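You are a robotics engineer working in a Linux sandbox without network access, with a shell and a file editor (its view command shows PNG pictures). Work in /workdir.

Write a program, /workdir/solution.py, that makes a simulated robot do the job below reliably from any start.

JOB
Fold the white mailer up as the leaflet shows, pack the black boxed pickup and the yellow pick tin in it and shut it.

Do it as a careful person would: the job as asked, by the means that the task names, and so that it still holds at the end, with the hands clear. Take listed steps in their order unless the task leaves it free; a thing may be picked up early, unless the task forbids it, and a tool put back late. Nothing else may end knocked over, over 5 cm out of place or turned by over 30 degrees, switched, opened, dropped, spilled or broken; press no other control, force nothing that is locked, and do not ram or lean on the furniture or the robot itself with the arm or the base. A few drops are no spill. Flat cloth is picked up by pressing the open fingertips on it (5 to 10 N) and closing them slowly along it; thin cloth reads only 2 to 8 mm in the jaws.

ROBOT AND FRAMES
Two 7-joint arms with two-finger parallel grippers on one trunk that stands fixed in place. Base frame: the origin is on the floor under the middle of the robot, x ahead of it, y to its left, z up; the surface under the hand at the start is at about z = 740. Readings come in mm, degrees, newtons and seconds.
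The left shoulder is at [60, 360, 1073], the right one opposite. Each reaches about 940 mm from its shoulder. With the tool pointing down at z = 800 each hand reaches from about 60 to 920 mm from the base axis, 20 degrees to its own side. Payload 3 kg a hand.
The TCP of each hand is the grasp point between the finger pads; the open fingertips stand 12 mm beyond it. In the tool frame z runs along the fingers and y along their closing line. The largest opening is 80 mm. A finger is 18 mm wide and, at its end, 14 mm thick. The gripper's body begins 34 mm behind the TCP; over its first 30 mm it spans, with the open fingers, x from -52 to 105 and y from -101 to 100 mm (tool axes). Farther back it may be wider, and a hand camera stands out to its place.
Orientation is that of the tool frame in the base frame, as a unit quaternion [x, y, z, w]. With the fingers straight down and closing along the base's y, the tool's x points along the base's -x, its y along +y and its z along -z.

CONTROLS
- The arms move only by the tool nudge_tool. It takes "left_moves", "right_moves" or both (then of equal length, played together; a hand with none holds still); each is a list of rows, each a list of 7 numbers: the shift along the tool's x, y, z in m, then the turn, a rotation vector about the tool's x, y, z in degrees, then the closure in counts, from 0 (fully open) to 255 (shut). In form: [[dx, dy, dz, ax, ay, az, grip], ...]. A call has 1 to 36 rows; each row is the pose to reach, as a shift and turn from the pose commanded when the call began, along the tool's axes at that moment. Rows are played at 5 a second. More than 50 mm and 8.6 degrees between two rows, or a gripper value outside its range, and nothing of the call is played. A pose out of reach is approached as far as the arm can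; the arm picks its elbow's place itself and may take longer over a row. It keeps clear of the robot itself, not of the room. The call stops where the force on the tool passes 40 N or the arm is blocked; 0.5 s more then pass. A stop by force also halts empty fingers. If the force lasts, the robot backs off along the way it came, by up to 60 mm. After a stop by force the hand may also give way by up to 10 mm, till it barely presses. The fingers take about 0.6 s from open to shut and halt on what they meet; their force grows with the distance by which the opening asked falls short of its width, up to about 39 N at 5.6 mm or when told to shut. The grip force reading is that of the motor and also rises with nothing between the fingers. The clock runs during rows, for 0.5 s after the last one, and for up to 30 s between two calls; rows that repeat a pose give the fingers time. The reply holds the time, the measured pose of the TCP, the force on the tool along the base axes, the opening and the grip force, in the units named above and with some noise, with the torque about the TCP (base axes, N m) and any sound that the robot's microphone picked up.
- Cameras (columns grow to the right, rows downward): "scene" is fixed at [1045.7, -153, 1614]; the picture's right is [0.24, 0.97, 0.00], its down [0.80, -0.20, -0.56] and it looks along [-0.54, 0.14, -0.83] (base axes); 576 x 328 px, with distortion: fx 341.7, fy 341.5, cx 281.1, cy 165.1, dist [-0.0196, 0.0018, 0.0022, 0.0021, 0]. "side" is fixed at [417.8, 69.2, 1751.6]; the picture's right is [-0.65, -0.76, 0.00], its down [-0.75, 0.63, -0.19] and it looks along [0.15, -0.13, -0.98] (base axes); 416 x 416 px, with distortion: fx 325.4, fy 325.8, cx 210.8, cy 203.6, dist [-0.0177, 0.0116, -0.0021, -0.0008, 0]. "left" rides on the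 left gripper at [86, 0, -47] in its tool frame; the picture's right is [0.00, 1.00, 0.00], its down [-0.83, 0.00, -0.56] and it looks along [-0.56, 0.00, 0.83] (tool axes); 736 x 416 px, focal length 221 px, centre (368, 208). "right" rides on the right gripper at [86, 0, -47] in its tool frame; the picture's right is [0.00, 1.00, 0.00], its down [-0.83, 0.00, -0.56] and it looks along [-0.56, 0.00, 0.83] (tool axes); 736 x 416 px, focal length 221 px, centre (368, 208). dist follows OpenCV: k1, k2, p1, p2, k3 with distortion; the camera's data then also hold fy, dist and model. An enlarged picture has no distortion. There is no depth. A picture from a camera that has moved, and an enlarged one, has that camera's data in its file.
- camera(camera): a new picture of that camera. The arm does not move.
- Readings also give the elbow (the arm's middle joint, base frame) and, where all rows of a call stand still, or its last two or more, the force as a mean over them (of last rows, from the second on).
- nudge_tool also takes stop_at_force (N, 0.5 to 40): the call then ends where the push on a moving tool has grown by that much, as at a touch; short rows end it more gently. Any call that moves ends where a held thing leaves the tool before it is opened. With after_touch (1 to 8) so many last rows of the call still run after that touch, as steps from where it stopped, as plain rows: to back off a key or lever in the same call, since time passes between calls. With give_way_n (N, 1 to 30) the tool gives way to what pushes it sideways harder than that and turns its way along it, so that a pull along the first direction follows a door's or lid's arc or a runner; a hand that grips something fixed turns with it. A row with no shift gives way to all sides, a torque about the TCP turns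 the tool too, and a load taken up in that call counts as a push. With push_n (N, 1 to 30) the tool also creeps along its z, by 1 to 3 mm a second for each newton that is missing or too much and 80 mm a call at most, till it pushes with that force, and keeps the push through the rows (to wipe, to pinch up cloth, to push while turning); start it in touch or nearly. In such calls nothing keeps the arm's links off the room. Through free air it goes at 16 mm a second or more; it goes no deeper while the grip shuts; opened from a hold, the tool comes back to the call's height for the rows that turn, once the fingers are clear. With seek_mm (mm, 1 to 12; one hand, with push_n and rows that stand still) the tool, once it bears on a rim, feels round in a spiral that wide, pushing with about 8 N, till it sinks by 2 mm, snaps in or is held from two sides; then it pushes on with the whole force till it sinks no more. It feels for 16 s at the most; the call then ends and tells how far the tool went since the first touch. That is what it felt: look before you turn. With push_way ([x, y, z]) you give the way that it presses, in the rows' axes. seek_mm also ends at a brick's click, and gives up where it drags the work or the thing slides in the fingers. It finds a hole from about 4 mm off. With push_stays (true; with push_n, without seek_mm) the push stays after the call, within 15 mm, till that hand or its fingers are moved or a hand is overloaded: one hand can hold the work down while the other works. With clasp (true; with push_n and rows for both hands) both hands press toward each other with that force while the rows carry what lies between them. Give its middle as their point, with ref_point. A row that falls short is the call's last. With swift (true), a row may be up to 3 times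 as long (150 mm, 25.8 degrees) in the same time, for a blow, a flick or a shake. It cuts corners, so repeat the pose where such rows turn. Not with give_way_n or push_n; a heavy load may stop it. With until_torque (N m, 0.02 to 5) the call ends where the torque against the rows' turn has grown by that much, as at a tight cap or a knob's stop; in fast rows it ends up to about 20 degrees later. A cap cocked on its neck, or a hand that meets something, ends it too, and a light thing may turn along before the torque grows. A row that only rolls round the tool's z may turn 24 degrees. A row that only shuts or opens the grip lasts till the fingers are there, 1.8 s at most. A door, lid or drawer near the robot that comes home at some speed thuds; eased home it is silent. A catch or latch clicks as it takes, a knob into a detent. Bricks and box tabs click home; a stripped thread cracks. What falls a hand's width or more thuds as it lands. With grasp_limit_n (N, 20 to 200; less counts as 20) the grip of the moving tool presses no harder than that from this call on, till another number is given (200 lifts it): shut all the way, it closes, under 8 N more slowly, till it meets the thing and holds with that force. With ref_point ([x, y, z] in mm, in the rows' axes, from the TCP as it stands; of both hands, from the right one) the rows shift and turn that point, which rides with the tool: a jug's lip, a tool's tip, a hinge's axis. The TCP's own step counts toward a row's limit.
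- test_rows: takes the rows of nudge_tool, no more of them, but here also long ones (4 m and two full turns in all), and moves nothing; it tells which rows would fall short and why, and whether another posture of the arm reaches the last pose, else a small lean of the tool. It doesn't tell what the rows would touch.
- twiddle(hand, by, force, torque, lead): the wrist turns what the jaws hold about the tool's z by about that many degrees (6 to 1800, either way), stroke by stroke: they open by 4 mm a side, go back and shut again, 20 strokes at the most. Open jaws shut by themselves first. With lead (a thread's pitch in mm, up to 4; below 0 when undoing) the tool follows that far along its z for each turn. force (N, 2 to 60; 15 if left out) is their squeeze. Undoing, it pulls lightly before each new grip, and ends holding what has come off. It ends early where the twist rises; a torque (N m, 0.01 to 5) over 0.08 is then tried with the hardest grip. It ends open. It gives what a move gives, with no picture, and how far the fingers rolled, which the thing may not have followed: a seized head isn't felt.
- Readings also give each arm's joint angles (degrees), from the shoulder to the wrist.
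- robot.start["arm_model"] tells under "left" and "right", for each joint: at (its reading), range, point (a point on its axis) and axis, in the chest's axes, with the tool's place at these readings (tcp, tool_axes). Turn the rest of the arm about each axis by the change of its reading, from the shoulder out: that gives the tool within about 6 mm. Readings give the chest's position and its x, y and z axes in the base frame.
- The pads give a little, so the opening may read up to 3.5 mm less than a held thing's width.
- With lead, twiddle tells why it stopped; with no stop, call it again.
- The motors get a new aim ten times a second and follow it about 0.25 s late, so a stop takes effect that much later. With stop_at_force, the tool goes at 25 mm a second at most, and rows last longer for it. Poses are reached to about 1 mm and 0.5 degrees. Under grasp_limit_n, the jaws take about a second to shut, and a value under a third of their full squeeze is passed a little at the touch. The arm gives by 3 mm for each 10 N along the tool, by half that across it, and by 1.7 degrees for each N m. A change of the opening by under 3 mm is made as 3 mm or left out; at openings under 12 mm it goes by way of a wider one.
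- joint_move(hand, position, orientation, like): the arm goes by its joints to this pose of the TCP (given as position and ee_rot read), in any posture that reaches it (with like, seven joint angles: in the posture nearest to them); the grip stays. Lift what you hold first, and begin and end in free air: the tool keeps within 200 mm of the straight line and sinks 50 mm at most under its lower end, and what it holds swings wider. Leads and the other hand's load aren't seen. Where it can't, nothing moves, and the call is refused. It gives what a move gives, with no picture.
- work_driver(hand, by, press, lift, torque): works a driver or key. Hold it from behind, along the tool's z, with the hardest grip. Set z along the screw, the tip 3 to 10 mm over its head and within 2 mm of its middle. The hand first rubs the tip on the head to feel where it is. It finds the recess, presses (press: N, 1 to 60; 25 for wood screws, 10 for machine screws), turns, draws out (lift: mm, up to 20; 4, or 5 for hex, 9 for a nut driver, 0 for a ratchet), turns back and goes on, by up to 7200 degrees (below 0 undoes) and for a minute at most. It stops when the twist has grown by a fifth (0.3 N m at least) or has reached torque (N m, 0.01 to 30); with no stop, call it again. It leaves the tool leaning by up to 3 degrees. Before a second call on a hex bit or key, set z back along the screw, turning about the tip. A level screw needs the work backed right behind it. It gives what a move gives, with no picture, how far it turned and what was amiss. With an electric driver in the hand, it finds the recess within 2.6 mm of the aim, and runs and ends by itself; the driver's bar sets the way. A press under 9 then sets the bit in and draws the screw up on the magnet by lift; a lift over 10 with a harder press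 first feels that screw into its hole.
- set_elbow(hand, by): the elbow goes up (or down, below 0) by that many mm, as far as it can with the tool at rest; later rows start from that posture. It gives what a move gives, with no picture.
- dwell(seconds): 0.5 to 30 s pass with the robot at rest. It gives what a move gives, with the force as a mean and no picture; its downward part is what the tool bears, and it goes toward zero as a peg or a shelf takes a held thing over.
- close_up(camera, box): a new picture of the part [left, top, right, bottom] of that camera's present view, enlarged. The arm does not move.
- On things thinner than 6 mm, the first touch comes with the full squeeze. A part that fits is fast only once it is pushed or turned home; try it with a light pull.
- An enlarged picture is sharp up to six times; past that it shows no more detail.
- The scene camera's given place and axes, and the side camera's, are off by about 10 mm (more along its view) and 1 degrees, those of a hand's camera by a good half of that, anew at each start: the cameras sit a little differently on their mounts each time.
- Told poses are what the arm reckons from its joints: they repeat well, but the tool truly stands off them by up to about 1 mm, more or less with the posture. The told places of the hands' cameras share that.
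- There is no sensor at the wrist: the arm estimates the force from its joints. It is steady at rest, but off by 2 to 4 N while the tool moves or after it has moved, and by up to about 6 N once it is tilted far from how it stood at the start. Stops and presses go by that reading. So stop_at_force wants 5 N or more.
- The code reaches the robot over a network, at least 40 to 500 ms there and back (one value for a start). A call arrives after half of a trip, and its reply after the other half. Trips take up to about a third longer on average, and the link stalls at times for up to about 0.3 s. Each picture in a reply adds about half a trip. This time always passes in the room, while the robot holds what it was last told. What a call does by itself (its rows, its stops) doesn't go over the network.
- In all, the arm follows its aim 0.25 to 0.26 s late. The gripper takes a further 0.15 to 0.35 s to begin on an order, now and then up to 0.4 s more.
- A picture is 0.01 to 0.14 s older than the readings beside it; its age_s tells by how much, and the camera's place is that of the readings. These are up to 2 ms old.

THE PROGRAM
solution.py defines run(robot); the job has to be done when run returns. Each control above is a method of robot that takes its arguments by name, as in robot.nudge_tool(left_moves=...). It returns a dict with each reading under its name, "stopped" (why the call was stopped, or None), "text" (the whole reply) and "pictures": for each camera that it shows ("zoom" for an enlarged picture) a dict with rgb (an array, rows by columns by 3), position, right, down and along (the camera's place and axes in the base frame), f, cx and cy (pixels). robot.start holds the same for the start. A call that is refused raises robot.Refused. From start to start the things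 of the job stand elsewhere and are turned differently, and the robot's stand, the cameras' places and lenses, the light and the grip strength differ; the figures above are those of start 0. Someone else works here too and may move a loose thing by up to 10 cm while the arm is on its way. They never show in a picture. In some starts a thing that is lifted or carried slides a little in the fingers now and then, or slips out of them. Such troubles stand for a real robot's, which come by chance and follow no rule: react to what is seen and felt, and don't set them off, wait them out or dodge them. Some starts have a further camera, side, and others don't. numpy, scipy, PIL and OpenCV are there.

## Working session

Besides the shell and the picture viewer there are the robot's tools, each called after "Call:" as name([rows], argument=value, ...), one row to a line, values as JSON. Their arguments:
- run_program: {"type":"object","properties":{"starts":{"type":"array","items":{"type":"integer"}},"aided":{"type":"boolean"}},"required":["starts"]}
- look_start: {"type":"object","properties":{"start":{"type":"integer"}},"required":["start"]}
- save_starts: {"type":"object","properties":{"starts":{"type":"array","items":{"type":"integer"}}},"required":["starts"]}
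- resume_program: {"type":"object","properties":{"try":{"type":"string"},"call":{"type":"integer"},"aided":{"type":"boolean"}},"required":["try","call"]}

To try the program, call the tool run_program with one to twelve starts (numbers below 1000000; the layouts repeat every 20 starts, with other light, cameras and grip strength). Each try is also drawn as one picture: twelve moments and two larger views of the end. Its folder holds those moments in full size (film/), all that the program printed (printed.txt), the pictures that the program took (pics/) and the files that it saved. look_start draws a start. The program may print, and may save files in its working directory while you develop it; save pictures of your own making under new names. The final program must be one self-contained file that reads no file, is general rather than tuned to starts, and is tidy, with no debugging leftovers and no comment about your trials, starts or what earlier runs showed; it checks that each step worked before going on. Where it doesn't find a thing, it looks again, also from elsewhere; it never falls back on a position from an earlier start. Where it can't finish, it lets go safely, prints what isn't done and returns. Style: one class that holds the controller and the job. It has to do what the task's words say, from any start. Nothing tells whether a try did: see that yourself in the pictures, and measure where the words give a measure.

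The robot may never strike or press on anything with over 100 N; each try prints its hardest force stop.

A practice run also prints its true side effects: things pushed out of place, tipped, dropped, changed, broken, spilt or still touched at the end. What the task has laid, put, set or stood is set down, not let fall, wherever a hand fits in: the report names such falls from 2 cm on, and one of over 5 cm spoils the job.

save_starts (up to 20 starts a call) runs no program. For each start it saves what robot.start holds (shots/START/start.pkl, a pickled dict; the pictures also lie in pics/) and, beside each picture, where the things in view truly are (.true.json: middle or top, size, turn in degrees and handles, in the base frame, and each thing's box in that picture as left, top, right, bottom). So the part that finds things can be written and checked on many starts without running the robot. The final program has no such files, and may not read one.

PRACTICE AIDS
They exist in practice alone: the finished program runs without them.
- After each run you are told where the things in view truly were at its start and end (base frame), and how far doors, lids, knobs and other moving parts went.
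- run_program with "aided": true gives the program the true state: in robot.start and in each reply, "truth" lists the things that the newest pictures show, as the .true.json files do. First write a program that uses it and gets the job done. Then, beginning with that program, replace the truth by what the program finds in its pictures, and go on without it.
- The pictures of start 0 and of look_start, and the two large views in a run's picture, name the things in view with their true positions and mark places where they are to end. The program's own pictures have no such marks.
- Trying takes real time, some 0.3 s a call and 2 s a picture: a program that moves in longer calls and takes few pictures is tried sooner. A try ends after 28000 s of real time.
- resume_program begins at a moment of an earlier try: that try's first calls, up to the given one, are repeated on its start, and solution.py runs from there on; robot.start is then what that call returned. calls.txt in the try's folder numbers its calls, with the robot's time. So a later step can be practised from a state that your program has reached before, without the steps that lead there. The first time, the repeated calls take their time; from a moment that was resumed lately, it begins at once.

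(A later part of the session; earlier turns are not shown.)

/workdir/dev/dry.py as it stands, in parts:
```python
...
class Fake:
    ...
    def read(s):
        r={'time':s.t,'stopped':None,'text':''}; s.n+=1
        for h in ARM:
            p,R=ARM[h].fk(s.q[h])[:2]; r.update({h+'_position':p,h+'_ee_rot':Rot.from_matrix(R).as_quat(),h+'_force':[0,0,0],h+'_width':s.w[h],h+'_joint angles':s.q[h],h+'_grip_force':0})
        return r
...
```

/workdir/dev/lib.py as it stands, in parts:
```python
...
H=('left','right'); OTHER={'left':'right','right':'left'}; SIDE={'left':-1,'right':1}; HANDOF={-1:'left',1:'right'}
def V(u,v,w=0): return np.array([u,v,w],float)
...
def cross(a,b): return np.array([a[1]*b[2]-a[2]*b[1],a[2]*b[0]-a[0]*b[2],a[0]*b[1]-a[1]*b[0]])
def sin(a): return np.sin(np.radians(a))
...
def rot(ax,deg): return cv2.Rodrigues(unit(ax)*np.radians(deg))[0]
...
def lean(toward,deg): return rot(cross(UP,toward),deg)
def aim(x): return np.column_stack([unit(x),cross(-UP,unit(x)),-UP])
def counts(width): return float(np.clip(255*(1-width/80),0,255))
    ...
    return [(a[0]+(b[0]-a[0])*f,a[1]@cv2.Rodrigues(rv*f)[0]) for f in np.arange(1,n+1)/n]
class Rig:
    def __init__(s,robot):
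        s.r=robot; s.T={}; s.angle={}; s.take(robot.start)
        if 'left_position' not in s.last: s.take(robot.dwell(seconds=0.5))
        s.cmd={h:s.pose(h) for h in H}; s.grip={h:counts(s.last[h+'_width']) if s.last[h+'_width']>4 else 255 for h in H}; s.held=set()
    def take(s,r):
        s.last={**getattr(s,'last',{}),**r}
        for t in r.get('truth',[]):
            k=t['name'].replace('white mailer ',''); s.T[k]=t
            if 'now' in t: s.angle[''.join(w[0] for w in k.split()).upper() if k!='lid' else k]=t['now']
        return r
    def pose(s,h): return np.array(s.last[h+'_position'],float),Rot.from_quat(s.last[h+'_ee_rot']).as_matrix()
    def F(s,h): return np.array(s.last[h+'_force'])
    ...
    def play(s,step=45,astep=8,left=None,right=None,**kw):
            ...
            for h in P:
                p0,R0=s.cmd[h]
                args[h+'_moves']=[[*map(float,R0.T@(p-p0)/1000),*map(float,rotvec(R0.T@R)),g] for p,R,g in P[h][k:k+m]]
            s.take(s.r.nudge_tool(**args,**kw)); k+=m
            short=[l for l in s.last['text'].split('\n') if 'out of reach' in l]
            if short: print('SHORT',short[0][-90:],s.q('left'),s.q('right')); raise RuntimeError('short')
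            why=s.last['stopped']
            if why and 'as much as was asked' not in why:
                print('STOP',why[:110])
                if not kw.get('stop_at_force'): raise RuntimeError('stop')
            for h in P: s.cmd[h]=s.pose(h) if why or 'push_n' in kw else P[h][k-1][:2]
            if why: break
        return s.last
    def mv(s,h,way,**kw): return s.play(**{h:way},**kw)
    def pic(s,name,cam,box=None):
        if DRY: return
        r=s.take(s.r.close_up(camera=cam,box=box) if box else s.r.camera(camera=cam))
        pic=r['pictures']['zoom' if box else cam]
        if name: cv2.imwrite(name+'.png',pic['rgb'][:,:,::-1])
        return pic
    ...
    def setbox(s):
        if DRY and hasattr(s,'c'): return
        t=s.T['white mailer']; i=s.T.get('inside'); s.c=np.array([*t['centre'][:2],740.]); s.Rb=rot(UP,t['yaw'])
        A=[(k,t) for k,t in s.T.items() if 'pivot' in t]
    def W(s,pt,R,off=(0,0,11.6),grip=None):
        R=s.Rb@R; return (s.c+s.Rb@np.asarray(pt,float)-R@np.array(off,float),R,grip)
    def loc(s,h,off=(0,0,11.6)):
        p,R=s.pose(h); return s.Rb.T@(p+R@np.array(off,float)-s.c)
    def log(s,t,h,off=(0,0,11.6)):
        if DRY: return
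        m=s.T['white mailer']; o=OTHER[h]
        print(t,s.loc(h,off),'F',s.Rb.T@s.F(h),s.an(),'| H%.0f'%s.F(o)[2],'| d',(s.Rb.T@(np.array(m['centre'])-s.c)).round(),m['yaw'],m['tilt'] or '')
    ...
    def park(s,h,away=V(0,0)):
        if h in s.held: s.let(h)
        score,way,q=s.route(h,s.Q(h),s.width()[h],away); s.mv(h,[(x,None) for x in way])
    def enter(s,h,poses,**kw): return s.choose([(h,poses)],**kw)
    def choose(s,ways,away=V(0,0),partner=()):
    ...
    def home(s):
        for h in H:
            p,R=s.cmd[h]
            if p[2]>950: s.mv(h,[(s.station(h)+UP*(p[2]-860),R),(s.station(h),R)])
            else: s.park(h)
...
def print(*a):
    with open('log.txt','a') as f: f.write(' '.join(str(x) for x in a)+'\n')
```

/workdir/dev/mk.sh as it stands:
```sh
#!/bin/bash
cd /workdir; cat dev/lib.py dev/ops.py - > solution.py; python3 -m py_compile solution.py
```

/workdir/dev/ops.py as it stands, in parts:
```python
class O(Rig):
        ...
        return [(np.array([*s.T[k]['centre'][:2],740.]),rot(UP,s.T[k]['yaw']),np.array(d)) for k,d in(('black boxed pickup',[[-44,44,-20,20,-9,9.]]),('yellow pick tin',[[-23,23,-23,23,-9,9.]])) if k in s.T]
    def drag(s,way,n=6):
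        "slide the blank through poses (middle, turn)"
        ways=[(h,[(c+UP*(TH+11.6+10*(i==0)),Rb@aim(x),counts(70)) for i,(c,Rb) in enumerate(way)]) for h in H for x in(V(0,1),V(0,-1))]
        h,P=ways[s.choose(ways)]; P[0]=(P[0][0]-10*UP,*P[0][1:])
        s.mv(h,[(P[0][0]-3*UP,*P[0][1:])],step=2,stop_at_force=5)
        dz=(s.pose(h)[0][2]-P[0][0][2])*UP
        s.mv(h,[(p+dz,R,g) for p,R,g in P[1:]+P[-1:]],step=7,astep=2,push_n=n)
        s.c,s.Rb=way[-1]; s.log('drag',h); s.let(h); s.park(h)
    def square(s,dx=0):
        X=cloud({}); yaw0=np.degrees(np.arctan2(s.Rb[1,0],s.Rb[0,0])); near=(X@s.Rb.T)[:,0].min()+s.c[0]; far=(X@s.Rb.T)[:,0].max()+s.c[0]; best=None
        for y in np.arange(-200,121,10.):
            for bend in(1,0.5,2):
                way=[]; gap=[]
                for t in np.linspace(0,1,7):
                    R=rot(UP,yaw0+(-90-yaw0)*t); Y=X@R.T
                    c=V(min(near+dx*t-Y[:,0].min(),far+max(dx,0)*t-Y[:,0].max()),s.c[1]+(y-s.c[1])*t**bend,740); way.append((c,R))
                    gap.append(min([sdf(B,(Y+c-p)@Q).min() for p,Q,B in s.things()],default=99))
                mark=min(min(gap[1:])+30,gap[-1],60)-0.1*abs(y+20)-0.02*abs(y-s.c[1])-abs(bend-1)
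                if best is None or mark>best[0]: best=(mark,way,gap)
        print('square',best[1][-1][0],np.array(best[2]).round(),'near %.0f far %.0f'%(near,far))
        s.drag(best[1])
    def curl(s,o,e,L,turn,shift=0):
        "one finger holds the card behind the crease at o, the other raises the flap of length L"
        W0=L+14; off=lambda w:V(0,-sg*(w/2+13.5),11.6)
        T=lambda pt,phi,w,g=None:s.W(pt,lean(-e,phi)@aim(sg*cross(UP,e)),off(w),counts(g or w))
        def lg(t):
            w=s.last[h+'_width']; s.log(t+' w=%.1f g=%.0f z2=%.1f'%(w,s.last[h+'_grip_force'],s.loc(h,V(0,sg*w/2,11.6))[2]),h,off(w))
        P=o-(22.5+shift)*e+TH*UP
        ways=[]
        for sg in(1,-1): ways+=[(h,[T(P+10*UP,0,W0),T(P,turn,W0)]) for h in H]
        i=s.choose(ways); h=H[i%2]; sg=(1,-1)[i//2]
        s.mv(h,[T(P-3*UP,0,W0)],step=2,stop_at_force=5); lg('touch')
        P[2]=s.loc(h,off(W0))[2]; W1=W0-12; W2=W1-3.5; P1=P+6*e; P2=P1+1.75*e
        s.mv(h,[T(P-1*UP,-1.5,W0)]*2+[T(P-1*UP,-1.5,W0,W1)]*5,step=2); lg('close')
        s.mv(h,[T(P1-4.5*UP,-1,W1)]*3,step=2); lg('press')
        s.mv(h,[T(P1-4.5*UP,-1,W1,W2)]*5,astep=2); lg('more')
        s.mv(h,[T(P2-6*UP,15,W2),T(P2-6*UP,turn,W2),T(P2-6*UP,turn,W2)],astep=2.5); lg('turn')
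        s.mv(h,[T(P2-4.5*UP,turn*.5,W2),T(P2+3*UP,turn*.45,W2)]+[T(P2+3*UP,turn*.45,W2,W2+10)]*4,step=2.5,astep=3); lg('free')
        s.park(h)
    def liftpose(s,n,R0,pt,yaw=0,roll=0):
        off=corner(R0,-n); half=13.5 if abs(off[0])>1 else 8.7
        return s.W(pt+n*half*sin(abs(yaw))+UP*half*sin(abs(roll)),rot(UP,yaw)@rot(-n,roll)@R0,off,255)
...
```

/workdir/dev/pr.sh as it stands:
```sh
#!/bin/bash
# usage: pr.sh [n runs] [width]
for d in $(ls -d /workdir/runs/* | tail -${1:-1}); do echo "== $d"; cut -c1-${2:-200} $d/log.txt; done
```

```bash
cd /workdir && cat dev/glitch.py | head -30; grep -h "STOP" runs/*/log.txt | sed 's/row [0-9]*/row/; s/(left hand)/(h)/; s/(right hand)/(h)/' | cut -c1-330 | sort | uniq -c | sort -rn | head -30; cat runs/054_start8/calls.txt | tr '\n' ';'
```

```text
import mujoco, numpy as np
from scipy.spatial.transform import Rotation as Rot
m=mujoco.MjModel.from_xml_string('''<mujoco><worldbody>
<body name="c"><freejoint/><geom type="box" size="0.037 0.029 0.00135"/></body>
<body name="f"><freejoint/><geom type="box" size="0.00675 0.0087 0.011"/></body></worldbody></mujoco>''')
d=mujoco.MjData(m); rng=np.random.default_rng(0)
S=np.array([[a,b,c] for a in(-1,1) for b in(-1,1) for c in(-1,1)])
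def sat(pa,Ra,ha,pb,Rb,hb):
    ax=[*Ra.T,*Rb.T]+[np.cross(a,b) for a in Ra.T for b in Rb.T]
    ax=[a/np.linalg.norm(a) for a in ax if np.linalg.norm(a)>1e-9]
    return max(abs(a@(pb-pa))-np.abs(a@Ra)@ha-np.abs(a@Rb)@hb for a in ax)
hc=m.geom_size[0]; hf=m.geom_size[1]; bad=[];N=0
for i in range(6000):
    th=rng.uniform(0,15); yaw=rng.uniform(-12,12); roll=rng.uniform(-14,14); pit=rng.uniform(-2,2); over=rng.uniform(.5,5)*1e-3; pen=rng.uniform(.02,.3)*1e-3
    Rc=Rot.from_euler('x',-th,degrees=True); Rf=Rot.from_euler('zyx',[yaw,roll,pit],degrees=True)
    pc=Rc.apply([0,.029,0]); pf=np.array([0.005,-.02,.011+.00135-over])
    lo,hi=-.02,0
    for k in range(14):
        pf[1]=(lo+hi)/2
        if sat(pc,Rc.as_matrix(),hc,pf,Rf.as_matrix(),hf)>-pen: lo=pf[1]
        else: hi=pf[1]
    s=sat(pc,Rc.as_matrix(),hc,pf,Rf.as_matrix(),hf)
    if abs(s+pen)>2e-5: continue
    d.qpos[:]=[*pc,*Rc.as_quat(scalar_first=True),*pf,*Rf.as_quat(scalar_first=True)]
    mujoco.mj_forward(m,d); N+=1
    dist=min([c.dist for c in d.contact],default=0)
    if dist<-pen*1.5-1e-4 or d.ncon==0: bad.append((th,yaw,roll,pit,over*1e3,pen*1e3,dist*1e3,d.ncon))
np.set_printoptions(precision=2,suppress=True,linewidth=200)
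print(mujoco.__version__,N,len(bad)); print(np.array(bad[:25]))
     50 STOP stopped in row (h): touch
     12 STOP stopped in row (h): the force on the tool passed its limit at 40 N (the readings are from after the stop); the commanded pose is now the measured one
      4 STOP stopped in row (h): the force on the tool passed its limit at 40 N (the readings are from after the
      3 STOP stopped in row (h): the arm was blocked (hand on something outside); the commanded pose is now the measured one
      2 STOP stopped in row (h): the force on the tool changed by as much as was asked (hand on the other arm); the commanded pose now lies on the row's line, as far along as the tool got
      1 STOP stopped in row (h): the force on the tool passed its limit at 70 N (the readings are from after the stop); the commanded pose is now the measured one
      1 STOP stopped in row (h): the force on the tool passed its limit at 53 N (the readings are from after the
      1 STOP stopped in row (h): the force on the tool passed its limit at 47 N (the readings are from after the stop); the commanded pose is now the measured one
      1 STOP stopped in row (h): the force on the tool passed its limit at 46 N (the readings are from after the stop); the commanded pose is now the measured one
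      1 STOP stopped in row (h): the force on the tool passed its limit at 44 N (the readings are from after the
      1 STOP stopped in row (h): the force on the tool passed its limit at 40 N (the readings are from after the 
      1 STOP stopped in row (h): the arm was blocked (arm near the other arm); the commanded pose is now the measured one
1 2.2 s nudge_tool;2 3.8 s nudge_tool;3 8.9 s joint_move;4 12.5 s nudge_tool;5 14.5 s nudge_tool;6 16.5 s nudge_tool;7 18.1 s nudge_tool;8 21.3 s nudge_tool;9 21.4 s camera;10 24.9 s joint_move;11 28.1 s nudge_tool;12 30.1 s nudge_tool;13 32.6 s nudge_tool;14 34.0 s nudge_tool;15 35.6 s nudge_tool;16 36.6 s nudge_tool;
```

```bash
cd /workdir
python3 - <<'E'
s=open('dev/lib.py').read()
s=s.replace("if not kw.get('stop_at_force'): raise RuntimeError('stop')","s.stops+=1\n                if not kw.get('stop_at_force') and not s.soft: raise RuntimeError('stop')")
s=s.replace("print('STOP',why[:110])","s.soft or print('STOP',why[:110])")
s=s.replace("class Rig:\n","class Rig:\n    soft=False; stops=0\n")
open('dev/lib.py','w').write(s)
E
sh dev/mk.sh <<'E'
def run(robot):
    b=O(robot); b.setbox(); b.home(); b.soft=True; h='right'; g=counts(70); off=V(0,0,11.6)
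    R0=aim(V(0,1))
    b.enter(h,[b.W(V(0,0,15),R0,off,g)])
    for name,pt in(('base',V(0,0,TH)),('lid',V(0,165,TH)),('side',V(150,0,TH))):
        for kind,R in(('flat',R0),('yaw',rot(UP,12)@R0),('tilt',lean(V(0,1),3)@R0)):
            out=[]
            for step in(2,2,2,4,4,4):
                b.mv(h,[b.W(pt+10*UP,R,off,g)]); n=b.stops
                b.mv(h,[b.W(pt-3*UP,R,off,g)],step=step,stop_at_force=5)
                out.append('%s%.0f'%('!' if b.stops>n else '',b.F(h)[2]))
            b.mv(h,[b.W(pt+10*UP,R,off,g)]); b.mv(h,[b.W(pt+1*UP,R,off,g)],step=2); b.mv(h,[b.W(pt-4*UP,R,off,g)],step=1); out.append('| %.0f'%b.F(h)[2])
            for ax in(V(0,1),V(0,-1),V(0,1),V(0,-1)):
                n=b.stops; b.mv(h,[b.W(pt-4*UP,lean(ax,5)@R,off,g),b.W(pt-4*UP,lean(ax,-5)@R,off,g)],astep=2.5)
                out.append('%s%.0f'%('!' if b.stops>n else '',b.F(h)[2]))
            b.mv(h,[b.W(pt+10*UP,R,off,g)]); print(name,kind,*out)
E
```

```text
(no output)
```

Call:
run_program(starts=[8], aided=true)

```text
start 8: the program ran to its end; ended at 258 s after 184 calls; force stops 5, the hardest at 40 N; side effects: none; picture: runs/055_start8/film.png
truly, at the start (base frame, mm): white mailer middle [393.0, -78.0, 741.0], turned -94.0 degrees; black boxed pickup middle [467.0, 215.0, 749.0], turned 5.0 degrees; white mailer inside top [397.0, -78.0, 743.0], turned -94.0 degrees; yellow pick tin middle [498.0, -447.0, 748.0], turned -68.0 degrees; white mailer left back ear middle [482.0, 25.0, 741.0], turned to 0.0 degrees (shut 90.0, open 0.0); white mailer left inner wall middle [405.0, 105.0, 741.0], turned to 0.0 degrees (shut 90.0, open 0.0); white mailer right inner wall middle [380.0, -261.0, 741.0], turned to 0.0 degrees (shut 90.0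, open 0.0); white mailer left wall top middle [403.0, 73.0, 741.0], turned to 0.0 degrees (shut 90.0, open 0.0); white mailer right back ear middle [467.0, -192.0, 741.0], turned to 0.0 degrees (shut 90.0, open 0.0); white mailer left lid wing middle [565.0, 9.0, 741.0], turned to 0.0 degrees (shut 90.0, open 0.0); white mailer left outer wall middle [401.0, 40.0, 741.0], turned to -0.0 degrees (shut 90.0, open 0.0); white mailer right wall top middle [382.0, -229.0, 741.0], turned to 0.0 degrees (shut 90.0, open 0.0); white mailer right lid wing middle [552.0, -188.0, 741.0], turned to 0.0 degrees (shut 90.0, open 0.0); white mailer right outer wall middle [385.0, -196.0, 741.0], turned to -0.0 degrees (shut 90.0, open 0.0); white mailer left front ear middle [318.0, 36.0, 741.0], turned to -0.0 degrees (shut 90.0, open 0.0); white mailer back wall middle [476.0, -84.0, 741.0], turned to -0.0 degrees (shut 90.0, open 0.0)
truly, at the end (base frame, mm): white mailer middle [399.0, -75.0, 742.0], turned -94.0 degrees; black boxed pickup middle [467.0, 215.0, 749.0], turned 5.0 degrees; white mailer inside top [403.0, -75.0, 743.0], turned -94.0 degrees; yellow pick tin middle [498.0, -447.0, 748.0], turned -68.0 degrees; white mailer right wall top middle [387.0, -225.0, 742.0], turned to 0.0 degrees (shut 90.0, open 0.0); white mailer right inner wall middle [385.0, -257.0, 742.0], turned to -0.0 degrees (shut 90.0, open 0.0); white mailer right outer wall middle [390.0, -192.0, 742.0], turned to -0.0 degrees (shut 90.0, open 0.0); white mailer right front ear middle [309.0, -177.0, 742.0], turned to 0.0 degrees (shut 90.0, open 0.0); white mailer right back ear middle [473.0, -189.0, 742.0], turned to 0.0 degrees (shut 90.0, open 0.0); white mailer front wall middle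 [316.0, -68.0, 742.0], turned to 0.0 degrees (shut 90.0, open 0.0); white mailer back wall middle [483.0, -81.0, 742.0], turned to -0.0 degrees (shut 90.0, open 0.0); white mailer right lid wing middle [557.0, -186.0, 742.0], turned to 0.0 degrees (shut 90.0, open 0.0); white mailer left inner wall middle [413.0, 108.0, 742.0], turned to -0.0 degrees (shut 90.0, open 0.0); white mailer lid middle [564.0, -88.0, 742.0], turned to -0.0 degrees (shut 90.0, open 0.0); white mailer left wall top middle [411.0, 76.0, 742.0], turned to -0.0 degrees (shut 90.0, open 0.0); white mailer left back ear middle [489.0, 27.0, 742.0], turned to 0.0 degrees (shut 90.0, open 0.0)
truly, parts that move: white mailer left back ear turns from 90 (shut) to 0 (open) degrees: 0 at the start, 0 to 0 on the way, 0 at the end; white mailer left inner wall turns from 90 (shut) to 0 (open) degrees: 0 at the start, 0 to 0 on the way, -0 at the end; white mailer right inner wall turns from 90 (shut) to 0 (open) degrees: 0 at the start, -0.1 to 0 on the way, -0 at the end; white mailer left wall top turns from 90 (shut) to 0 (open) degrees: 0 at the start, 0 to 0 on the way, -0 at the end; white mailer right back ear turns from 90 (shut) to 0 (open) degrees: 0 at the start, 0 to 0 on the way, 0 at the end; white mailer left lid wing turns from 90 (shut) to 0 (open) degrees: 0 at the start, 0 to 0 on the way, 0 at the end; white mailer left outer wall turns from 90 (shut) to 0 (open) degrees: -0 at the start, -0 to -0 on the way, 0 at the end; white mailer right wall top turns from 90 (shut) to 0 (open) degrees: 0 at the start, 0 to 0.1 on the way, 0 at the end
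```

```bash
cd /workdir && sh dev/pr.sh 1 170
```

```text
== /workdir/runs/055_start8
enter 0 right mark 43 slack 31 sw 15
base flat 0 2 3 3 2 3 | 16 16 17 18 16
base yaw 2 0 2 2 !1 2 | 13 15 16 16 16
base tilt 3 2 2 2 1 1 | 16 !0 18 15 !1
lid flat 1 2 2 3 2 1 | 10 10 12 13 12
lid yaw 1 1 1 1 2 1 | 11 13 13 12 13
lid tilt 1 2 1 1 2 1 | 13 11 16 12 15
side flat 2 3 3 2 2 !0 | 15 22 18 22 18
side yaw 1 3 3 !1 2 2 | 15 20 18 20 17
side tilt 0 0 3 1 2 2 | 18 16 18 20 22
```

```bash
cd /workdir
python3 - <<'E'
s=open('dev/ops.py').read()
a=s.index('    def drag('); b=s.index('    def square')
s=s[:a]+'''    def drag(s,way,n=5):
        "slide the blank through poses (middle, turn), a hand on each side flap"
        P={}
        for h in H:
            g=SIDE[h]; ways=[(h,[(c+Rb@V(170*g,0,TH+11.6+8*(i==0)),Rb@aim(x),255) for i,(c,Rb) in enumerate(way)]) for x in(V(g,0),V(0,1),V(0,-1))]
            P[h]=ways[s.choose(ways)][1]
            s.mv(h,[(P[h][0][0]-10*UP,*P[h][0][1:])],step=1.4,stop_at_force=5)
            dz=(s.pose(h)[0][2]-P[h][1][0][2])*UP; P[h]=[(p+dz,R,g) for p,R,g in P[h][1:]+P[h][-1:]]
        s.play(**P,step=6,astep=3,push_n=n)
        s.c,s.Rb=way[-1]; s.log('drag',h)
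        s.play(**{h:[(s.cmd[h][0]+14*UP,None)]*3 for h in H},step=5)
        for h in H: s.cmd[h]=s.pose(h); s.park(h)
'''+s[b:]
a=s.index('    def curl('); b=s.index('    def liftpose')
s=s[:a]+'''    def curl(s,o,e,L,turn,d=4,press=4.2):
        "one finger holds the card at the crease through o, the other raises the flap of length L"
        W1=L+d-13; W0=W1+10; W2=W1-3.5; off=lambda w:V(0,-sg*(w/2+13.5),11.6); a0=-np.degrees(2.3/W1)
        T=lambda pt,phi,w,g=None:s.W(pt+13.5*sin(max(0,-phi))*UP,lean(-e,phi)@aim(sg*cross(UP,e)),off(w),counts(g or w))
        def lg(t):
            w=s.last[h+'_width']; s.log(t+' w=%.1f g=%.0f z2=%.1f'%(w,s.last[h+'_grip_force'],s.loc(h,V(0,sg*w/2,11.6))[2]),h,off(w))
        P=o-(d+5.5)*e+TH*UP; ways=[]
        for sg in(1,-1): ways+=[(h,[T(P+8*UP,0,W0),T(P,turn,W0)]) for h in H]
        i=s.choose(ways); h=H[i%2]; sg=(1,-1)[i//2]
        s.mv(h,[T(P-2*UP,0,W0)],step=1.4,stop_at_force=5)
        P[2]=s.loc(h,off(W0))[2]; P1=P+5*e; P2=P1+1.75*e
        s.mv(h,[T(P-.7*UP,a0*.8,W0)]*2+[T(P-.7*UP,a0*.8,W0,W1)]*5,step=2); lg('close')
        s.mv(h,[T(P1-press*UP,a0,W1)]*3+[T(P1-press*UP,a0,W1,W2)]*5,step=1.5); lg('more')
        s.mv(h,[T(P2-press*UP,2,W2)],astep=1.3)
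        for a in(12,22,turn): s.mv(h,[T(P2-(press+1)*UP,a,W2)]*2,astep=2.5); lg('turn%d'%a)
        s.mv(h,[T(P2-press*UP,turn*.5,W2),T(P2+3*UP,turn*.45,W2)]+[T(P2+3*UP,turn*.45,W2,W2+10)]*4,step=2.5,astep=3); lg('free')
        s.park(h)
'''+s[b:]
open('dev/ops.py','w').write(s)
E
sh dev/mk.sh <<'E'
def run(robot):
    b=O(robot); b.setbox(); b.home()
    b.square(20); b.pic(None,'scene'); b.setbox(); b.soft=True
    for o,e,L,d in((V(30,-54),V(0,-1),58.5,4),(V(0,217),V(0,1),53,8),(V(154.3,0),V(1,0),56.4,4),(V(-154.3,0),V(-1,0),56.4,4)):
        b.curl(o,e,L,31,d); b.pic(None,'scene'); b.setbox(); print('stops',b.stops)
E
Q=xx N=999 python3 dev/dry.py 4 5 12 15 19 8 2>&1 | cut -c1-150
```

```text
4 t=156 calls=58 
   TIGHT hands 200 forearm 200 joints 2 ('right', array([300., 150., 120.])) 1
5 t=155 calls=58 0
12 t=143 calls=57 
   enter 0 right mark -11 slack 4 sw 12 
   TIGHT hands 200 forearm 123 joints -1 ('right', array([170. ,  -0. ,  22.3])) 2
15 t=154 calls=57 
   POSTURE [ -1.  24.  30. 153. -61.  13. -47.] [-11.  27.  38. 152. -68.  18. -42.] 1
19 t=150 calls=57 0
8 t=141 calls=57 0
```

Call:
run_program(starts=[19], aided=true)

```text
start 19: the program ran to its end; ended at 161 s after 61 calls; force stops 0; side effects: none; picture: runs/056_start19/film.png
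truly, at the start (base frame, mm): white mailer middle [363.0, -113.0, 741.0], turned -58.0 degrees; black boxed pickup middle [371.0, 181.0, 749.0], turned -119.0 degrees; white mailer inside top [366.0, -111.0, 743.0], turned -58.0 degrees; yellow pick tin middle [359.0, -425.0, 748.0], turned -86.0 degrees; white mailer left lid wing middle [452.0, 58.0, 741.0], turned to 0.0 degrees (shut 90.0, open 0.0); white mailer lid middle [503.0, -26.0, 741.0], turned to -0.0 degrees (shut 90.0, open 0.0); white mailer tuck flap middle [570.0, 15.0, 741.0], turned to -0.0 degrees (shut 90.0, open 0.0); white mailer left back ear middle [375.0, 22.0, 741.0], turned to 0.0 degrees (shut 90.0, open 0.0); white mailer back wall middle [434.0, -69.0, 741.0], turned to -0.0 degrees (shut 90.0, open 0.0); white mailer right lid wing middle [556.0, -110.0, 741.0], turned to 0.0 degrees (shut 90.0, open 0.0); white mailer left outer wall middle [300.0, -13.0, 741.0], turned to -0.0 degrees (shut 90.0, open 0.0); white mailer right inner wall middle [459.0, -269.0, 741.0], turned to 0.0 degrees (shut 90.0, open 0.0); white mailer left wall top middle [283.0, 15.0, 741.0], turned to 0.0 degrees (shut 90.0, open 0.0); white mailer right wall top middle [442.0, -242.0, 741.0], turned to 0.0 degrees (shut 90.0, open 0.0); white mailer left inner wall middle [266.0, 42.0, 741.0], turned to 0.0 degrees (shut 90.0, open 0.0); white mailer right front ear middle [350.0, -249.0, 741.0], turned to -0.0 degrees (shut 90.0, open 0.0)
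truly, at the end (base frame, mm): white mailer middle [351.0, -132.0, 742.0], turned -82.0 degrees; black boxed pickup middle [371.0, 181.0, 749.0], turned -119.0 degrees; white mailer inside top [355.0, -131.0, 743.0], turned -82.0 degrees; yellow pick tin middle [359.0, -425.0, 748.0], turned -86.0 degrees; white mailer right inner wall middle [376.0, -313.0, 742.0], turned to 0.0 degrees (shut 90.0, open 0.0); white mailer left lid wing middle [502.0, -12.0, 742.0], turned to 0.0 degrees (shut 90.0, open 0.0); white mailer right wall top middle [372.0, -281.0, 742.0], turned to 0.0 degrees (shut 90.0, open 0.0); white mailer left back ear middle [418.0, -13.0, 742.0], turned to 0.0 degrees (shut 90.0, open 0.0); white mailer left inner wall middle [326.0, 49.0, 746.0], turned to 8.0 degrees (shut 90.0, open 0.0); white mailer right back ear middle [448.0, -228.0, 742.0], turned to 0.0 degrees (shut 90.0, open 0.0); white mailer right lid wing middle [529.0, -207.0, 742.0], turned to 0.0 degrees (shut 90.0, open 0.0); white mailer right outer wall middle [368.0, -249.0, 742.0], turned to 0.0 degrees (shut 90.0, open 0.0); white mailer left wall top middle [331.0, 17.0, 741.0], turned to 0.0 degrees (shut 90.0, open 0.0); white mailer left outer wall middle [335.0, -15.0, 742.0], turned to -0.0 degrees (shut 90.0, open 0.0); white mailer lid middle [515.0, -109.0, 742.0], turned to 0.0 degrees (shut 90.0, open 0.0); white mailer right front ear middle [285.0, -251.0, 742.0], turned to 0.0 degrees (shut 90.0, open 0.0)
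truly, parts that move: white mailer left lid wing turns from 90 (shut) to 0 (open) degrees: 0 at the start, 0 to 0 on the way, 0 at the end; white mailer lid turns from 90 (shut) to 0 (open) degrees: -0 at the start, -0 to -0 on the way, 0 at the end; white mailer tuck flap turns from 90 (shut) to 0 (open) degrees: -0 at the start, -0 to 0.6 on the way, 0.6 at the end; white mailer left back ear turns from 90 (shut) to 0 (open) degrees: 0 at the start, 0 to 0 on the way, 0 at the end; white mailer back wall turns from 90 (shut) to 0 (open) degrees: -0 at the start, -0 to -0 on the way, -0 at the end; white mailer right lid wing turns from 90 (shut) to 0 (open) degrees: 0 at the start, 0 to 0 on the way, 0 at the end; white mailer left outer wall turns from 90 (shut) to 0 (open) degrees: -0 at the start, -0.1 to 0.1 on the way, -0 at the end; white mailer right inner wall turns from 90 (shut) to 0 (open) degrees: 0 at the start, 0 to 3.7 on the way, 0 at the end
```

```bash
cd /workdir && sh dev/pr.sh 1 170
```

```text
== /workdir/runs/056_start19
square [ 342.8 -130.   740. ] [73. 63. 53. 45. 42. 46. 52.] near 210 far 621
enter 0 left mark 43 slack 25 sw 15
enter 2 right mark 28 slack 14 sw 17
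drag [170.    0.1   3.9] F [-1.   1.8  5.4]  | H3 | d [ 1. 10.  2.] -82.0 
enter 2 left mark 41 slack 46 sw 16
close w=49.3 g=1 z2=1.9 [ 30.7 -49.5   4.2] F [-0.5  0.4  2. ]  | H1 | d [0. 1. 2.] -82.0 
more w=47.3 g=3 z2=1.4 [ 30.7 -51.6   4. ] F [-1.3 -3.3  9.5]  | H1 | d [0. 1. 2.] -82.0 
turn12 w=46.0 g=0 z2=14.6 [ 30.9 -51.2   3. ] F [-0.2 -2.2  8.5]  | H1 | d [0. 1. 2.] -82.0 
turn22 w=46.0 g=0 z2=24.8 [ 30.9 -50.9   3. ] F [-0.3  0.1  9.3]  | H1 | d [0. 1. 2.] -82.0 
turn31 w=45.3 g=0 z2=32.8 [ 30.9 -51.3   2.9] F [-2.3 -1.7 12. ]  | H1 | d [0. 1. 2.] -82.0 
free w=56.1 g=0 z2=21.9 [ 29.9 -46.7   5.1] F [-1.  -2.3  0.1]  | H2 | d [0. 1. 2.] -82.0 
stops 0
enter 3 right mark 43 slack 47 sw 29
close w=47.5 g=0 z2=1.9 [  0.1 208.2   4.2] F [0.8 0.2 4.4]  | H-0 | d [ 1. -2.  2.] -82.0 
more w=45.3 g=4 z2=1.4 [ -0.4 210.7   4.1] F [ 2.  -1.7 11.3]  | H-0 | d [ 1. -2.  2.] -82.0 
turn12 w=44.2 g=0 z2=14.3 [ -0.3 210.4   2.9] F [ 0.7 -0.7 10.3] TF=0.6 | H0 | d [ 1. -2.  2.] -82.0 
turn22 w=43.8 g=0 z2=24.0 [ -0.4 210.2   3. ] F [ 1.4  0.9 11.3] TF=0.6 | H-0 | d [ 1. -2.  2.] -82.0 
turn31 w=43.8 g=0 z2=32.2 [ -0.4 210.    3. ] F [-0.3 -1.  10.3] TF=0.6 | H-0 | d [ 1. -2.  2.] -82.0 
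free w=54.3 g=0 z2=21.9 [  0.5 205.6   5.6] F [ 0.5 -0.1  0.9] TF=0.6 | H-0 | d [ 1. -2.  2.] -82.0 
stops 0
enter 3 right mark 36 slack 17 sw 30
close w=48.2 g=2 z2=1.6 [149.5  -0.1   4.2] F [ 0.2 -0.9  4.8] TF=0.6 | H2 | d [-1.  0.  2.] -82.0 
more w=45.1 g=5 z2=1.4 [152.2   0.4   4.1] F [ 4.  -2.1 15.5] TF=0.6 | H1 | d [-1.  0.  2.] -82.0 
turn12 w=43.1 g=0 z2=13.4 [151.2   0.7   2.7] F [ 1.5 -0.8 12.9] TF=0.6 | H0 | d [-1.  0.  2.] -82.0 
turn22 w=42.9 g=0 z2=23.1 [151.    0.9   2.8] F [ 1.7 -0.4 12.6] TF=0.6 | H-1 | d [-1.  0.  2.] -82.0 
turn31 w=42.7 g=0 z2=31.2 [150.9   0.6   2.6] F [ 0.1 -0.7 13.5] TF=0.6 | H-1 | d [-1.  0.  2.] -82.0 
free w=53.9 g=0 z2=21.6 [146.5   0.    5.5] F [-0.4 -0.7  1.1] TF=0.6 | H-1 | d [-1. -1.  2.] -82.0 
stops 0
enter 2 left mark 43 slack 27 sw 17
close w=47.3 g=0 z2=1.8 [-149.7   -0.2    4.2] F [-0.3  0.2 -0.4] TF=0.6 | H1 | d [ 1. -0.  2.] -82.0 
more w=46.2 g=7 z2=1.3 [-150.5   -0.3    3.9] F [-2.7 -1.3 12. ] TF=0.6 | H1 | d [ 1. -0.  2.] -82.0 
turn12 w=46.0 g=6 z2=14.9 [-148.5   -0.1    3.3] F [-3.3 -2.7 12.5] LIW=12 LWT=2.0 TF=0.6 | H1 | d [2. 1. 2.] -82.0 
turn22 w=46.0 g=6 z2=25.1 [-148.3    0.     3.3] F [-2.8 -2.  10. ] LIW=17 LWT=6.3 TF=0.6 | H1 | d [2. 1. 2.] -82.0 
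turn31 w=45.5 g=5 z2=33.0 [-148.4    0.1    3.3] F [-3.7 -2.  13.2] LIW=25 LWT=7.3 TF=0.6 | H1 | d [2. 1. 2.] -82.0 
free w=54.1 g=0 z2=22.0 [-145.8   -0.6    5.6] F [-0.1 -0.8  0.8] LIW=8.0 TF=0.6 | H1 | d [ 1. -0.  2.] -82.0 
stops 0
```

```bash
cd /workdir
python3 - <<'E'
s=open('dev/ops.py').read()
a=s.index('    def curl('); b=s.index('    def liftpose')
s=s[:a]+'''    def curl(s,o,e,L,turn,d=6,press=19,shift=1.2):
        "one finger holds the card at the crease through o, the other raises the flap of length L"
        W1=L+d-13; W0=W1+10; W2=W1-3.5; off=lambda w:V(0,-sg*(w/2+13.5),11.6); a0=-np.degrees(2.1/W1); a1=a0+1.7*press*W1/2000
        T=lambda pt,phi,w,g=None:s.W(pt+13.5*sin(max(0,-phi))*UP,lean(-e,phi)@aim(sg*cross(UP,e)),off(w),counts(g or w))
        def lg(t):
            w=s.last[h+'_width']; s.log(t+' w=%.1f g=%.0f z2=%.1f'%(w,s.last[h+'_grip_force'],s.loc(h,V(0,sg*w/2,11.6))[2]-P[2]+TH),h,off(w))
        P=o-(d+5.5)*e+TH*UP; ways=[]
        for sg in(1,-1): ways+=[(h,[T(P+8*UP,0,W0),T(P,turn,W0)]) for h in H]
        i=s.choose(ways); h=H[i%2]; sg=(1,-1)[i//2]; f0=s.F(h)[2]
        s.mv(h,[T(P-2*UP,0,W0)],step=1.4,stop_at_force=5)
        P[2]=s.loc(h,off(W0))[2]; P1=P+5*e
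        s.mv(h,[T(P-1*UP,a0*.8,W0)]*2+[T(P-1*UP,a0*.8,W0,W1)]*5,step=2); lg('close')
        s.mv(h,[T(P1-5*UP,a1,W1)]*3,step=1.5); z=5*np.clip(press/max(s.F(h)[2]-f0,1),0.8,2); P1=P1-z*UP; P2=P1+(1.75-shift)*e
        s.mv(h,[T(P1,a1,W1)]*2+[T(P1-shift*e,a1,W1,W2)]*5,step=1.5); lg('more z=%.1f'%z)
        s.mv(h,[T(P2,2,W2)],astep=1.3)
        for a in(12,turn): s.mv(h,[T(P2,a,W2)]*2,astep=2.5); lg('turn%d'%a)
        P2[2]=P[2]
        s.mv(h,[T(P2-3*UP,turn*.5,W2),T(P2+3*UP,turn*.45,W2)]+[T(P2+3*UP,turn*.45,W2,W2+10)]*4,step=2.5,astep=3); lg('free')
        s.park(h)
'''+s[b:]
s=s.replace("def drag(s,way,n=5)","def drag(s,way,n=8)")
open('dev/ops.py','w').write(s)
E
sh dev/mk.sh <<'E'
def run(robot):
    b=O(robot); b.setbox(); b.home()
    b.square(20); b.pic(None,'scene'); b.setbox(); b.soft=True
    for o,e,L,d in((V(30,-54),V(0,-1),58.5,7),(V(0,217),V(0,1),53,7),(V(154.3,0),V(1,0),56.4,4.5),(V(-154.3,0),V(-1,0),56.4,4.5)):
        b.curl(o,e,L,31,d); b.pic(None,'scene'); b.setbox(); print('stops',b.stops)
E
Q=xx N=999 python3 dev/dry.py 19 2>&1 | cut -c1-150
```

```text
19 t=153 calls=57 0
```

Call:
run_program(starts=[19], aided=true)

```text
start 19: the program ran to its end; ended at 162 s after 61 calls; force stops 1, the hardest at 40 N; side effects: none; picture: runs/057_start19/film.png
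truly, at the start (base frame, mm): white mailer middle [363.0, -113.0, 741.0], turned -58.0 degrees; black boxed pickup middle [371.0, 181.0, 749.0], turned -119.0 degrees; white mailer inside top [366.0, -111.0, 743.0], turned -58.0 degrees; yellow pick tin middle [359.0, -425.0, 748.0], turned -86.0 degrees; white mailer left lid wing middle [452.0, 58.0, 741.0], turned to 0.0 degrees (shut 90.0, open 0.0); white mailer lid middle [503.0, -26.0, 741.0], turned to -0.0 degrees (shut 90.0, open 0.0); white mailer tuck flap middle [570.0, 15.0, 741.0], turned to -0.0 degrees (shut 90.0, open 0.0); white mailer left back ear middle [375.0, 22.0, 741.0], turned to 0.0 degrees (shut 90.0, open 0.0); white mailer back wall middle [434.0, -69.0, 741.0], turned to -0.0 degrees (shut 90.0, open 0.0); white mailer right lid wing middle [556.0, -110.0, 741.0], turned to 0.0 degrees (shut 90.0, open 0.0); white mailer left outer wall middle [300.0, -13.0, 741.0], turned to -0.0 degrees (shut 90.0, open 0.0); white mailer right inner wall middle [459.0, -269.0, 741.0], turned to 0.0 degrees (shut 90.0, open 0.0); white mailer left wall top middle [283.0, 15.0, 741.0], turned to 0.0 degrees (shut 90.0, open 0.0); white mailer right wall top middle [442.0, -242.0, 741.0], turned to 0.0 degrees (shut 90.0, open 0.0); white mailer left inner wall middle [266.0, 42.0, 741.0], turned to 0.0 degrees (shut 90.0, open 0.0); white mailer right front ear middle [350.0, -249.0, 741.0], turned to -0.0 degrees (shut 90.0, open 0.0)
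truly, at the end (base frame, mm): white mailer middle [349.0, -129.0, 742.0], turned -87.0 degrees; black boxed pickup middle [371.0, 181.0, 749.0], turned -119.0 degrees; white mailer inside top [353.0, -128.0, 743.0], turned -87.0 degrees; yellow pick tin middle [359.0, -425.0, 748.0], turned -86.0 degrees; white mailer right inner wall middle [359.0, -311.0, 746.0], turned to 9.9 degrees (shut 90.0, open 0.0); white mailer left lid wing middle [510.0, -21.0, 742.0], turned to 0.0 degrees (shut 90.0, open 0.0); white mailer left inner wall middle [339.0, 54.0, 747.0], turned to 10.9 degrees (shut 90.0, open 0.0); white mailer left back ear middle [425.0, -16.0, 742.0], turned to 0.0 degrees (shut 90.0, open 0.0); white mailer right back ear middle [437.0, -233.0, 742.0], turned to 0.0 degrees (shut 90.0, open 0.0); white mailer right wall top middle [357.0, -279.0, 742.0], turned to -0.1 degrees (shut 90.0, open 0.0); white mailer right lid wing middle [520.0, -218.0, 742.0], turned to 0.0 degrees (shut 90.0, open 0.0); white mailer left wall top middle [341.0, 22.0, 741.0], turned to -0.0 degrees (shut 90.0, open 0.0); white mailer right outer wall middle [355.0, -246.0, 742.0], turned to 0.0 degrees (shut 90.0, open 0.0); white mailer left outer wall middle [343.0, -11.0, 742.0], turned to -0.0 degrees (shut 90.0, open 0.0); white mailer right front ear middle [273.0, -241.0, 742.0], turned to 0.0 degrees (shut 90.0, open 0.0); white mailer lid middle [514.0, -120.0, 742.0], turned to 0.0 degrees (shut 90.0, open 0.0)
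truly, parts that move: white mailer left lid wing turns from 90 (shut) to 0 (open) degrees: 0 at the start, 0 to 0 on the way, 0 at the end; white mailer lid turns from 90 (shut) to 0 (open) degrees: -0 at the start, -0 to -0 on the way, 0 at the end; white mailer tuck flap turns from 90 (shut) to 0 (open) degrees: -0 at the start, -0 to 13 on the way, 3.5 at the end; white mailer left back ear turns from 90 (shut) to 0 (open) degrees: 0 at the start, 0 to 0 on the way, 0 at the end; white mailer back wall turns from 90 (shut) to 0 (open) degrees: -0 at the start, -0 to -0 on the way, -0 at the end; white mailer right lid wing turns from 90 (shut) to 0 (open) degrees: 0 at the start, 0 to 0 on the way, 0 at the end; white mailer left outer wall turns from 90 (shut) to 0 (open) degrees: -0 at the start, -0.1 to -0 on the way, -0 at the end; white mailer right inner wall turns from 90 (shut) to 0 (open) degrees: 0 at the start, 0 to 27.3 on the way, 9.9 at the end
```

```bash
cd /workdir && sh dev/pr.sh 1 170
```

```text
== /workdir/runs/057_start19
square [ 342.8 -130.   740. ] [73. 63. 53. 45. 42. 46. 52.] near 210 far 621
enter 0 left mark 43 slack 25 sw 15
enter 2 right mark 28 slack 14 sw 17
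drag [170.    0.8   3.7] F [-1.8  2.7  7.2]  | H6 | d [1. 4. 2.] -87.0 
enter 2 left mark 41 slack 48 sw 16
close w=52.6 g=1 z2=0.5 [ 30.  -46.6   3.8] F [-0.6 -1.8  3.1]  | H2 | d [0. 0. 2.] -87.0 
more z=7.9 w=52.1 g=9 z2=0.2 [ 30.4 -46.4   3.7] F [-3.6 -6.3 17.1]  | H2 | d [1. 1. 2.] -87.0 
turn12 w=49.5 g=0 z2=4.8 [ 31.3 -47.    4. ] F [ 0.7 -0.9 -0.2]  | H1 | d [0. 3. 2.] -87.0 
turn31 w=48.0 g=0 z2=33.0 [ 30.8 -46.4   2.5] F [-1.8  0.2 15.3]  | H1 | d [0. 3. 2.] -87.0 
free w=59.0 g=0 z2=21.9 [ 29.  -42.5   4.4] F [-0.3 -0.4  2. ]  | H1 | d [-1.  3.  2.] -87.0 
stops 1
enter 3 right mark 43 slack 48 sw 29
close w=47.1 g=0 z2=0.6 [  0.4 209.2   4. ] F [ 0.2 -1.2  5.1]  | H0 | d [-0. -1.  2.] -87.0 
more z=9.5 w=46.4 g=11 z2=0.2 [  0.4 209.6   3.9] F [ 2.9 -2.3 22.8]  | H0 | d [-0. -1.  2.] -87.0 
turn12 w=46.2 g=9 z2=12.5 [  0.1 209.5   2.5] F [ 1.1  1.7 19.8] TF=13 | H-0 | d [-0. -1.  2.] -87.0 
turn31 w=42.2 g=0 z2=29.4 [  0.1 210.    2.4] F [ 0.4 -0.5 18.5] TF=3.5 | H0 | d [-0. -1.  2.] -87.0 
free w=53.5 g=0 z2=20.2 [  0.7 204.6   5.5] F [ 1.  -0.2  0.2] TF=3.5 | H-1 | d [-0. -1.  2.] -87.0 
stops 1
enter 3 right mark 29 slack 14 sw 22
close w=48.2 g=2 z2=0.3 [148.6   0.6   4. ] F [0.7 0.3 6.1] TF=3.5 | H0 | d [-2.  0.  2.] -87.0 
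more z=5.8 w=47.7 g=9 z2=0.2 [148.6   0.5   3.8] F [ 5.7 -2.7 22. ] TF=3.5 | H0 | d [-2.  0.  2.] -87.0 
turn12 w=47.7 g=10 z2=13.3 [147.9   0.3   2.8] F [ 3.2 -2.1 18. ] RIW=13 TF=3.5 | H-0 | d [-2.  0.  2.] -87.0 
turn31 w=47.3 g=8 z2=32.2 [147.4   0.9   2.8] F [ 1.1 -3.1 22.5] RIW=27 RWT=6.1 TF=3.5 | H-0 | d [-2.  0.  2.] -87.0 
free w=55.0 g=0 z2=20.5 [144.3   0.3   5.3] F [-0.5  0.   1.1] RIW=9.9 TF=3.5 | H-0 | d [-4.  0.  2.] -87.0 
stops 1
enter 2 left mark 43 slack 28 sw 17
close w=48.4 g=2 z2=1.1 [-149.3    0.2    4.1] F [-0.4  0.2  3.6] RIW=9.9 TF=3.5 | H1 | d [0. 0. 2.] -87.0 
more z=7.3 w=48.2 g=13 z2=0.5 [-149.2    0.2    3.8] F [-7.3 -1.8 22.6] RIW=9.9 TF=3.5 | H1 | d [0. 0. 2.] -87.0 
turn12 w=47.7 g=12 z2=13.2 [-148.7    0.2    2.5] F [-6.6 -3.9 17.6] LIW=13 RIW=9.9 TF=3.5 | H1 | d [0. 0. 2.] -87.0 
turn31 w=47.1 g=10 z2=32.5 [-147.8    0.1    2.8] F [-6.6 -3.6 22.8] LIW=29 LWT=4.9 RIW=9.9 TF=3.5 | H0 | d [ 1. -0.  2.] -87.0 
free w=54.1 g=0 z2=20.5 [-145.7   -0.2    5.1] F [-0.4 -0.9  0.3] LIW=11 RIW=9.9 TF=3.5 | H0 | d [ 3. -0.  2.] -87.0 
stops 1
```

```bash
cd /workdir
python3 - <<'E'
s=open('dev/ops.py').read()
s=s.replace("def curl(s,o,e,L,turn,d=6,press=19,shift=1.2):","def curl(s,o,e,L,turn,d=6,press=19,shift=1.2,probe=None,hands=H):")
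s=s.replace("for sg in(1,-1): ways+=[(h,[T(P+8*UP,0,W0),T(P,turn,W0)]) for h in H]\n        i=s.choose(ways); h=H[i%2]; sg=(1,-1)[i//2]","for sg in(1,-1): ways+=[(h,[T(P+8*UP,0,W0),T(P,turn,W0)]) for h in hands]\n        i=s.choose(ways); h=ways[i][0]; sg=(1,-1)[i//len(hands)]")
s=s.replace('''        s.mv(h,[T(P2,2,W2)],astep=1.3)
        for a in(12,turn): s.mv(h,[T(P2,a,W2)]*2,astep=2.5); lg('turn%d'%a)
''','''        if probe:
            out=[]
            for a in(0,1,2,3.5,5,7,9,12,15,18,21,24):
                n=s.stops; s.mv(h,[T(P2,a,W2)],astep=1.3); g=s.last[h+'_grip_force']; out.append('%s%g:%.1f/%.0f/%.0f'%('!'*(s.stops-n),a,s.angle.get(probe,0),g,s.F(h)[2]))
                if s.stops>n or a>4 and s.angle.get(probe,0)<2: break
            print(*out); turn=a
        else:
            s.mv(h,[T(P2,2,W2)],astep=1.3)
            for a in(12,turn): s.mv(h,[T(P2,a,W2)]*2,astep=2.5); lg('turn%d'%a)
''')
open('dev/ops.py','w').write(s)
E
sh dev/mk.sh <<'E'
def run(robot):
    b=O(robot); b.setbox(); b.home()
    b.square(20); b.pic(None,'scene'); b.setbox(); b.soft=True
    for u,d,press,hands in((30,7,19,['left']),(30,7,19,['right']),(66,7,19,['left']),(-48,12,15,['left'])):
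        b.curl(V(u,-54),V(0,-1),58.5,24,d,press,probe='FW',hands=hands); b.pic(None,'scene'); b.setbox()
E
Q=xx N=999 python3 dev/dry.py 19 2>&1 | cut -c1-150
```

```text
19 t=153 calls=65 0
```

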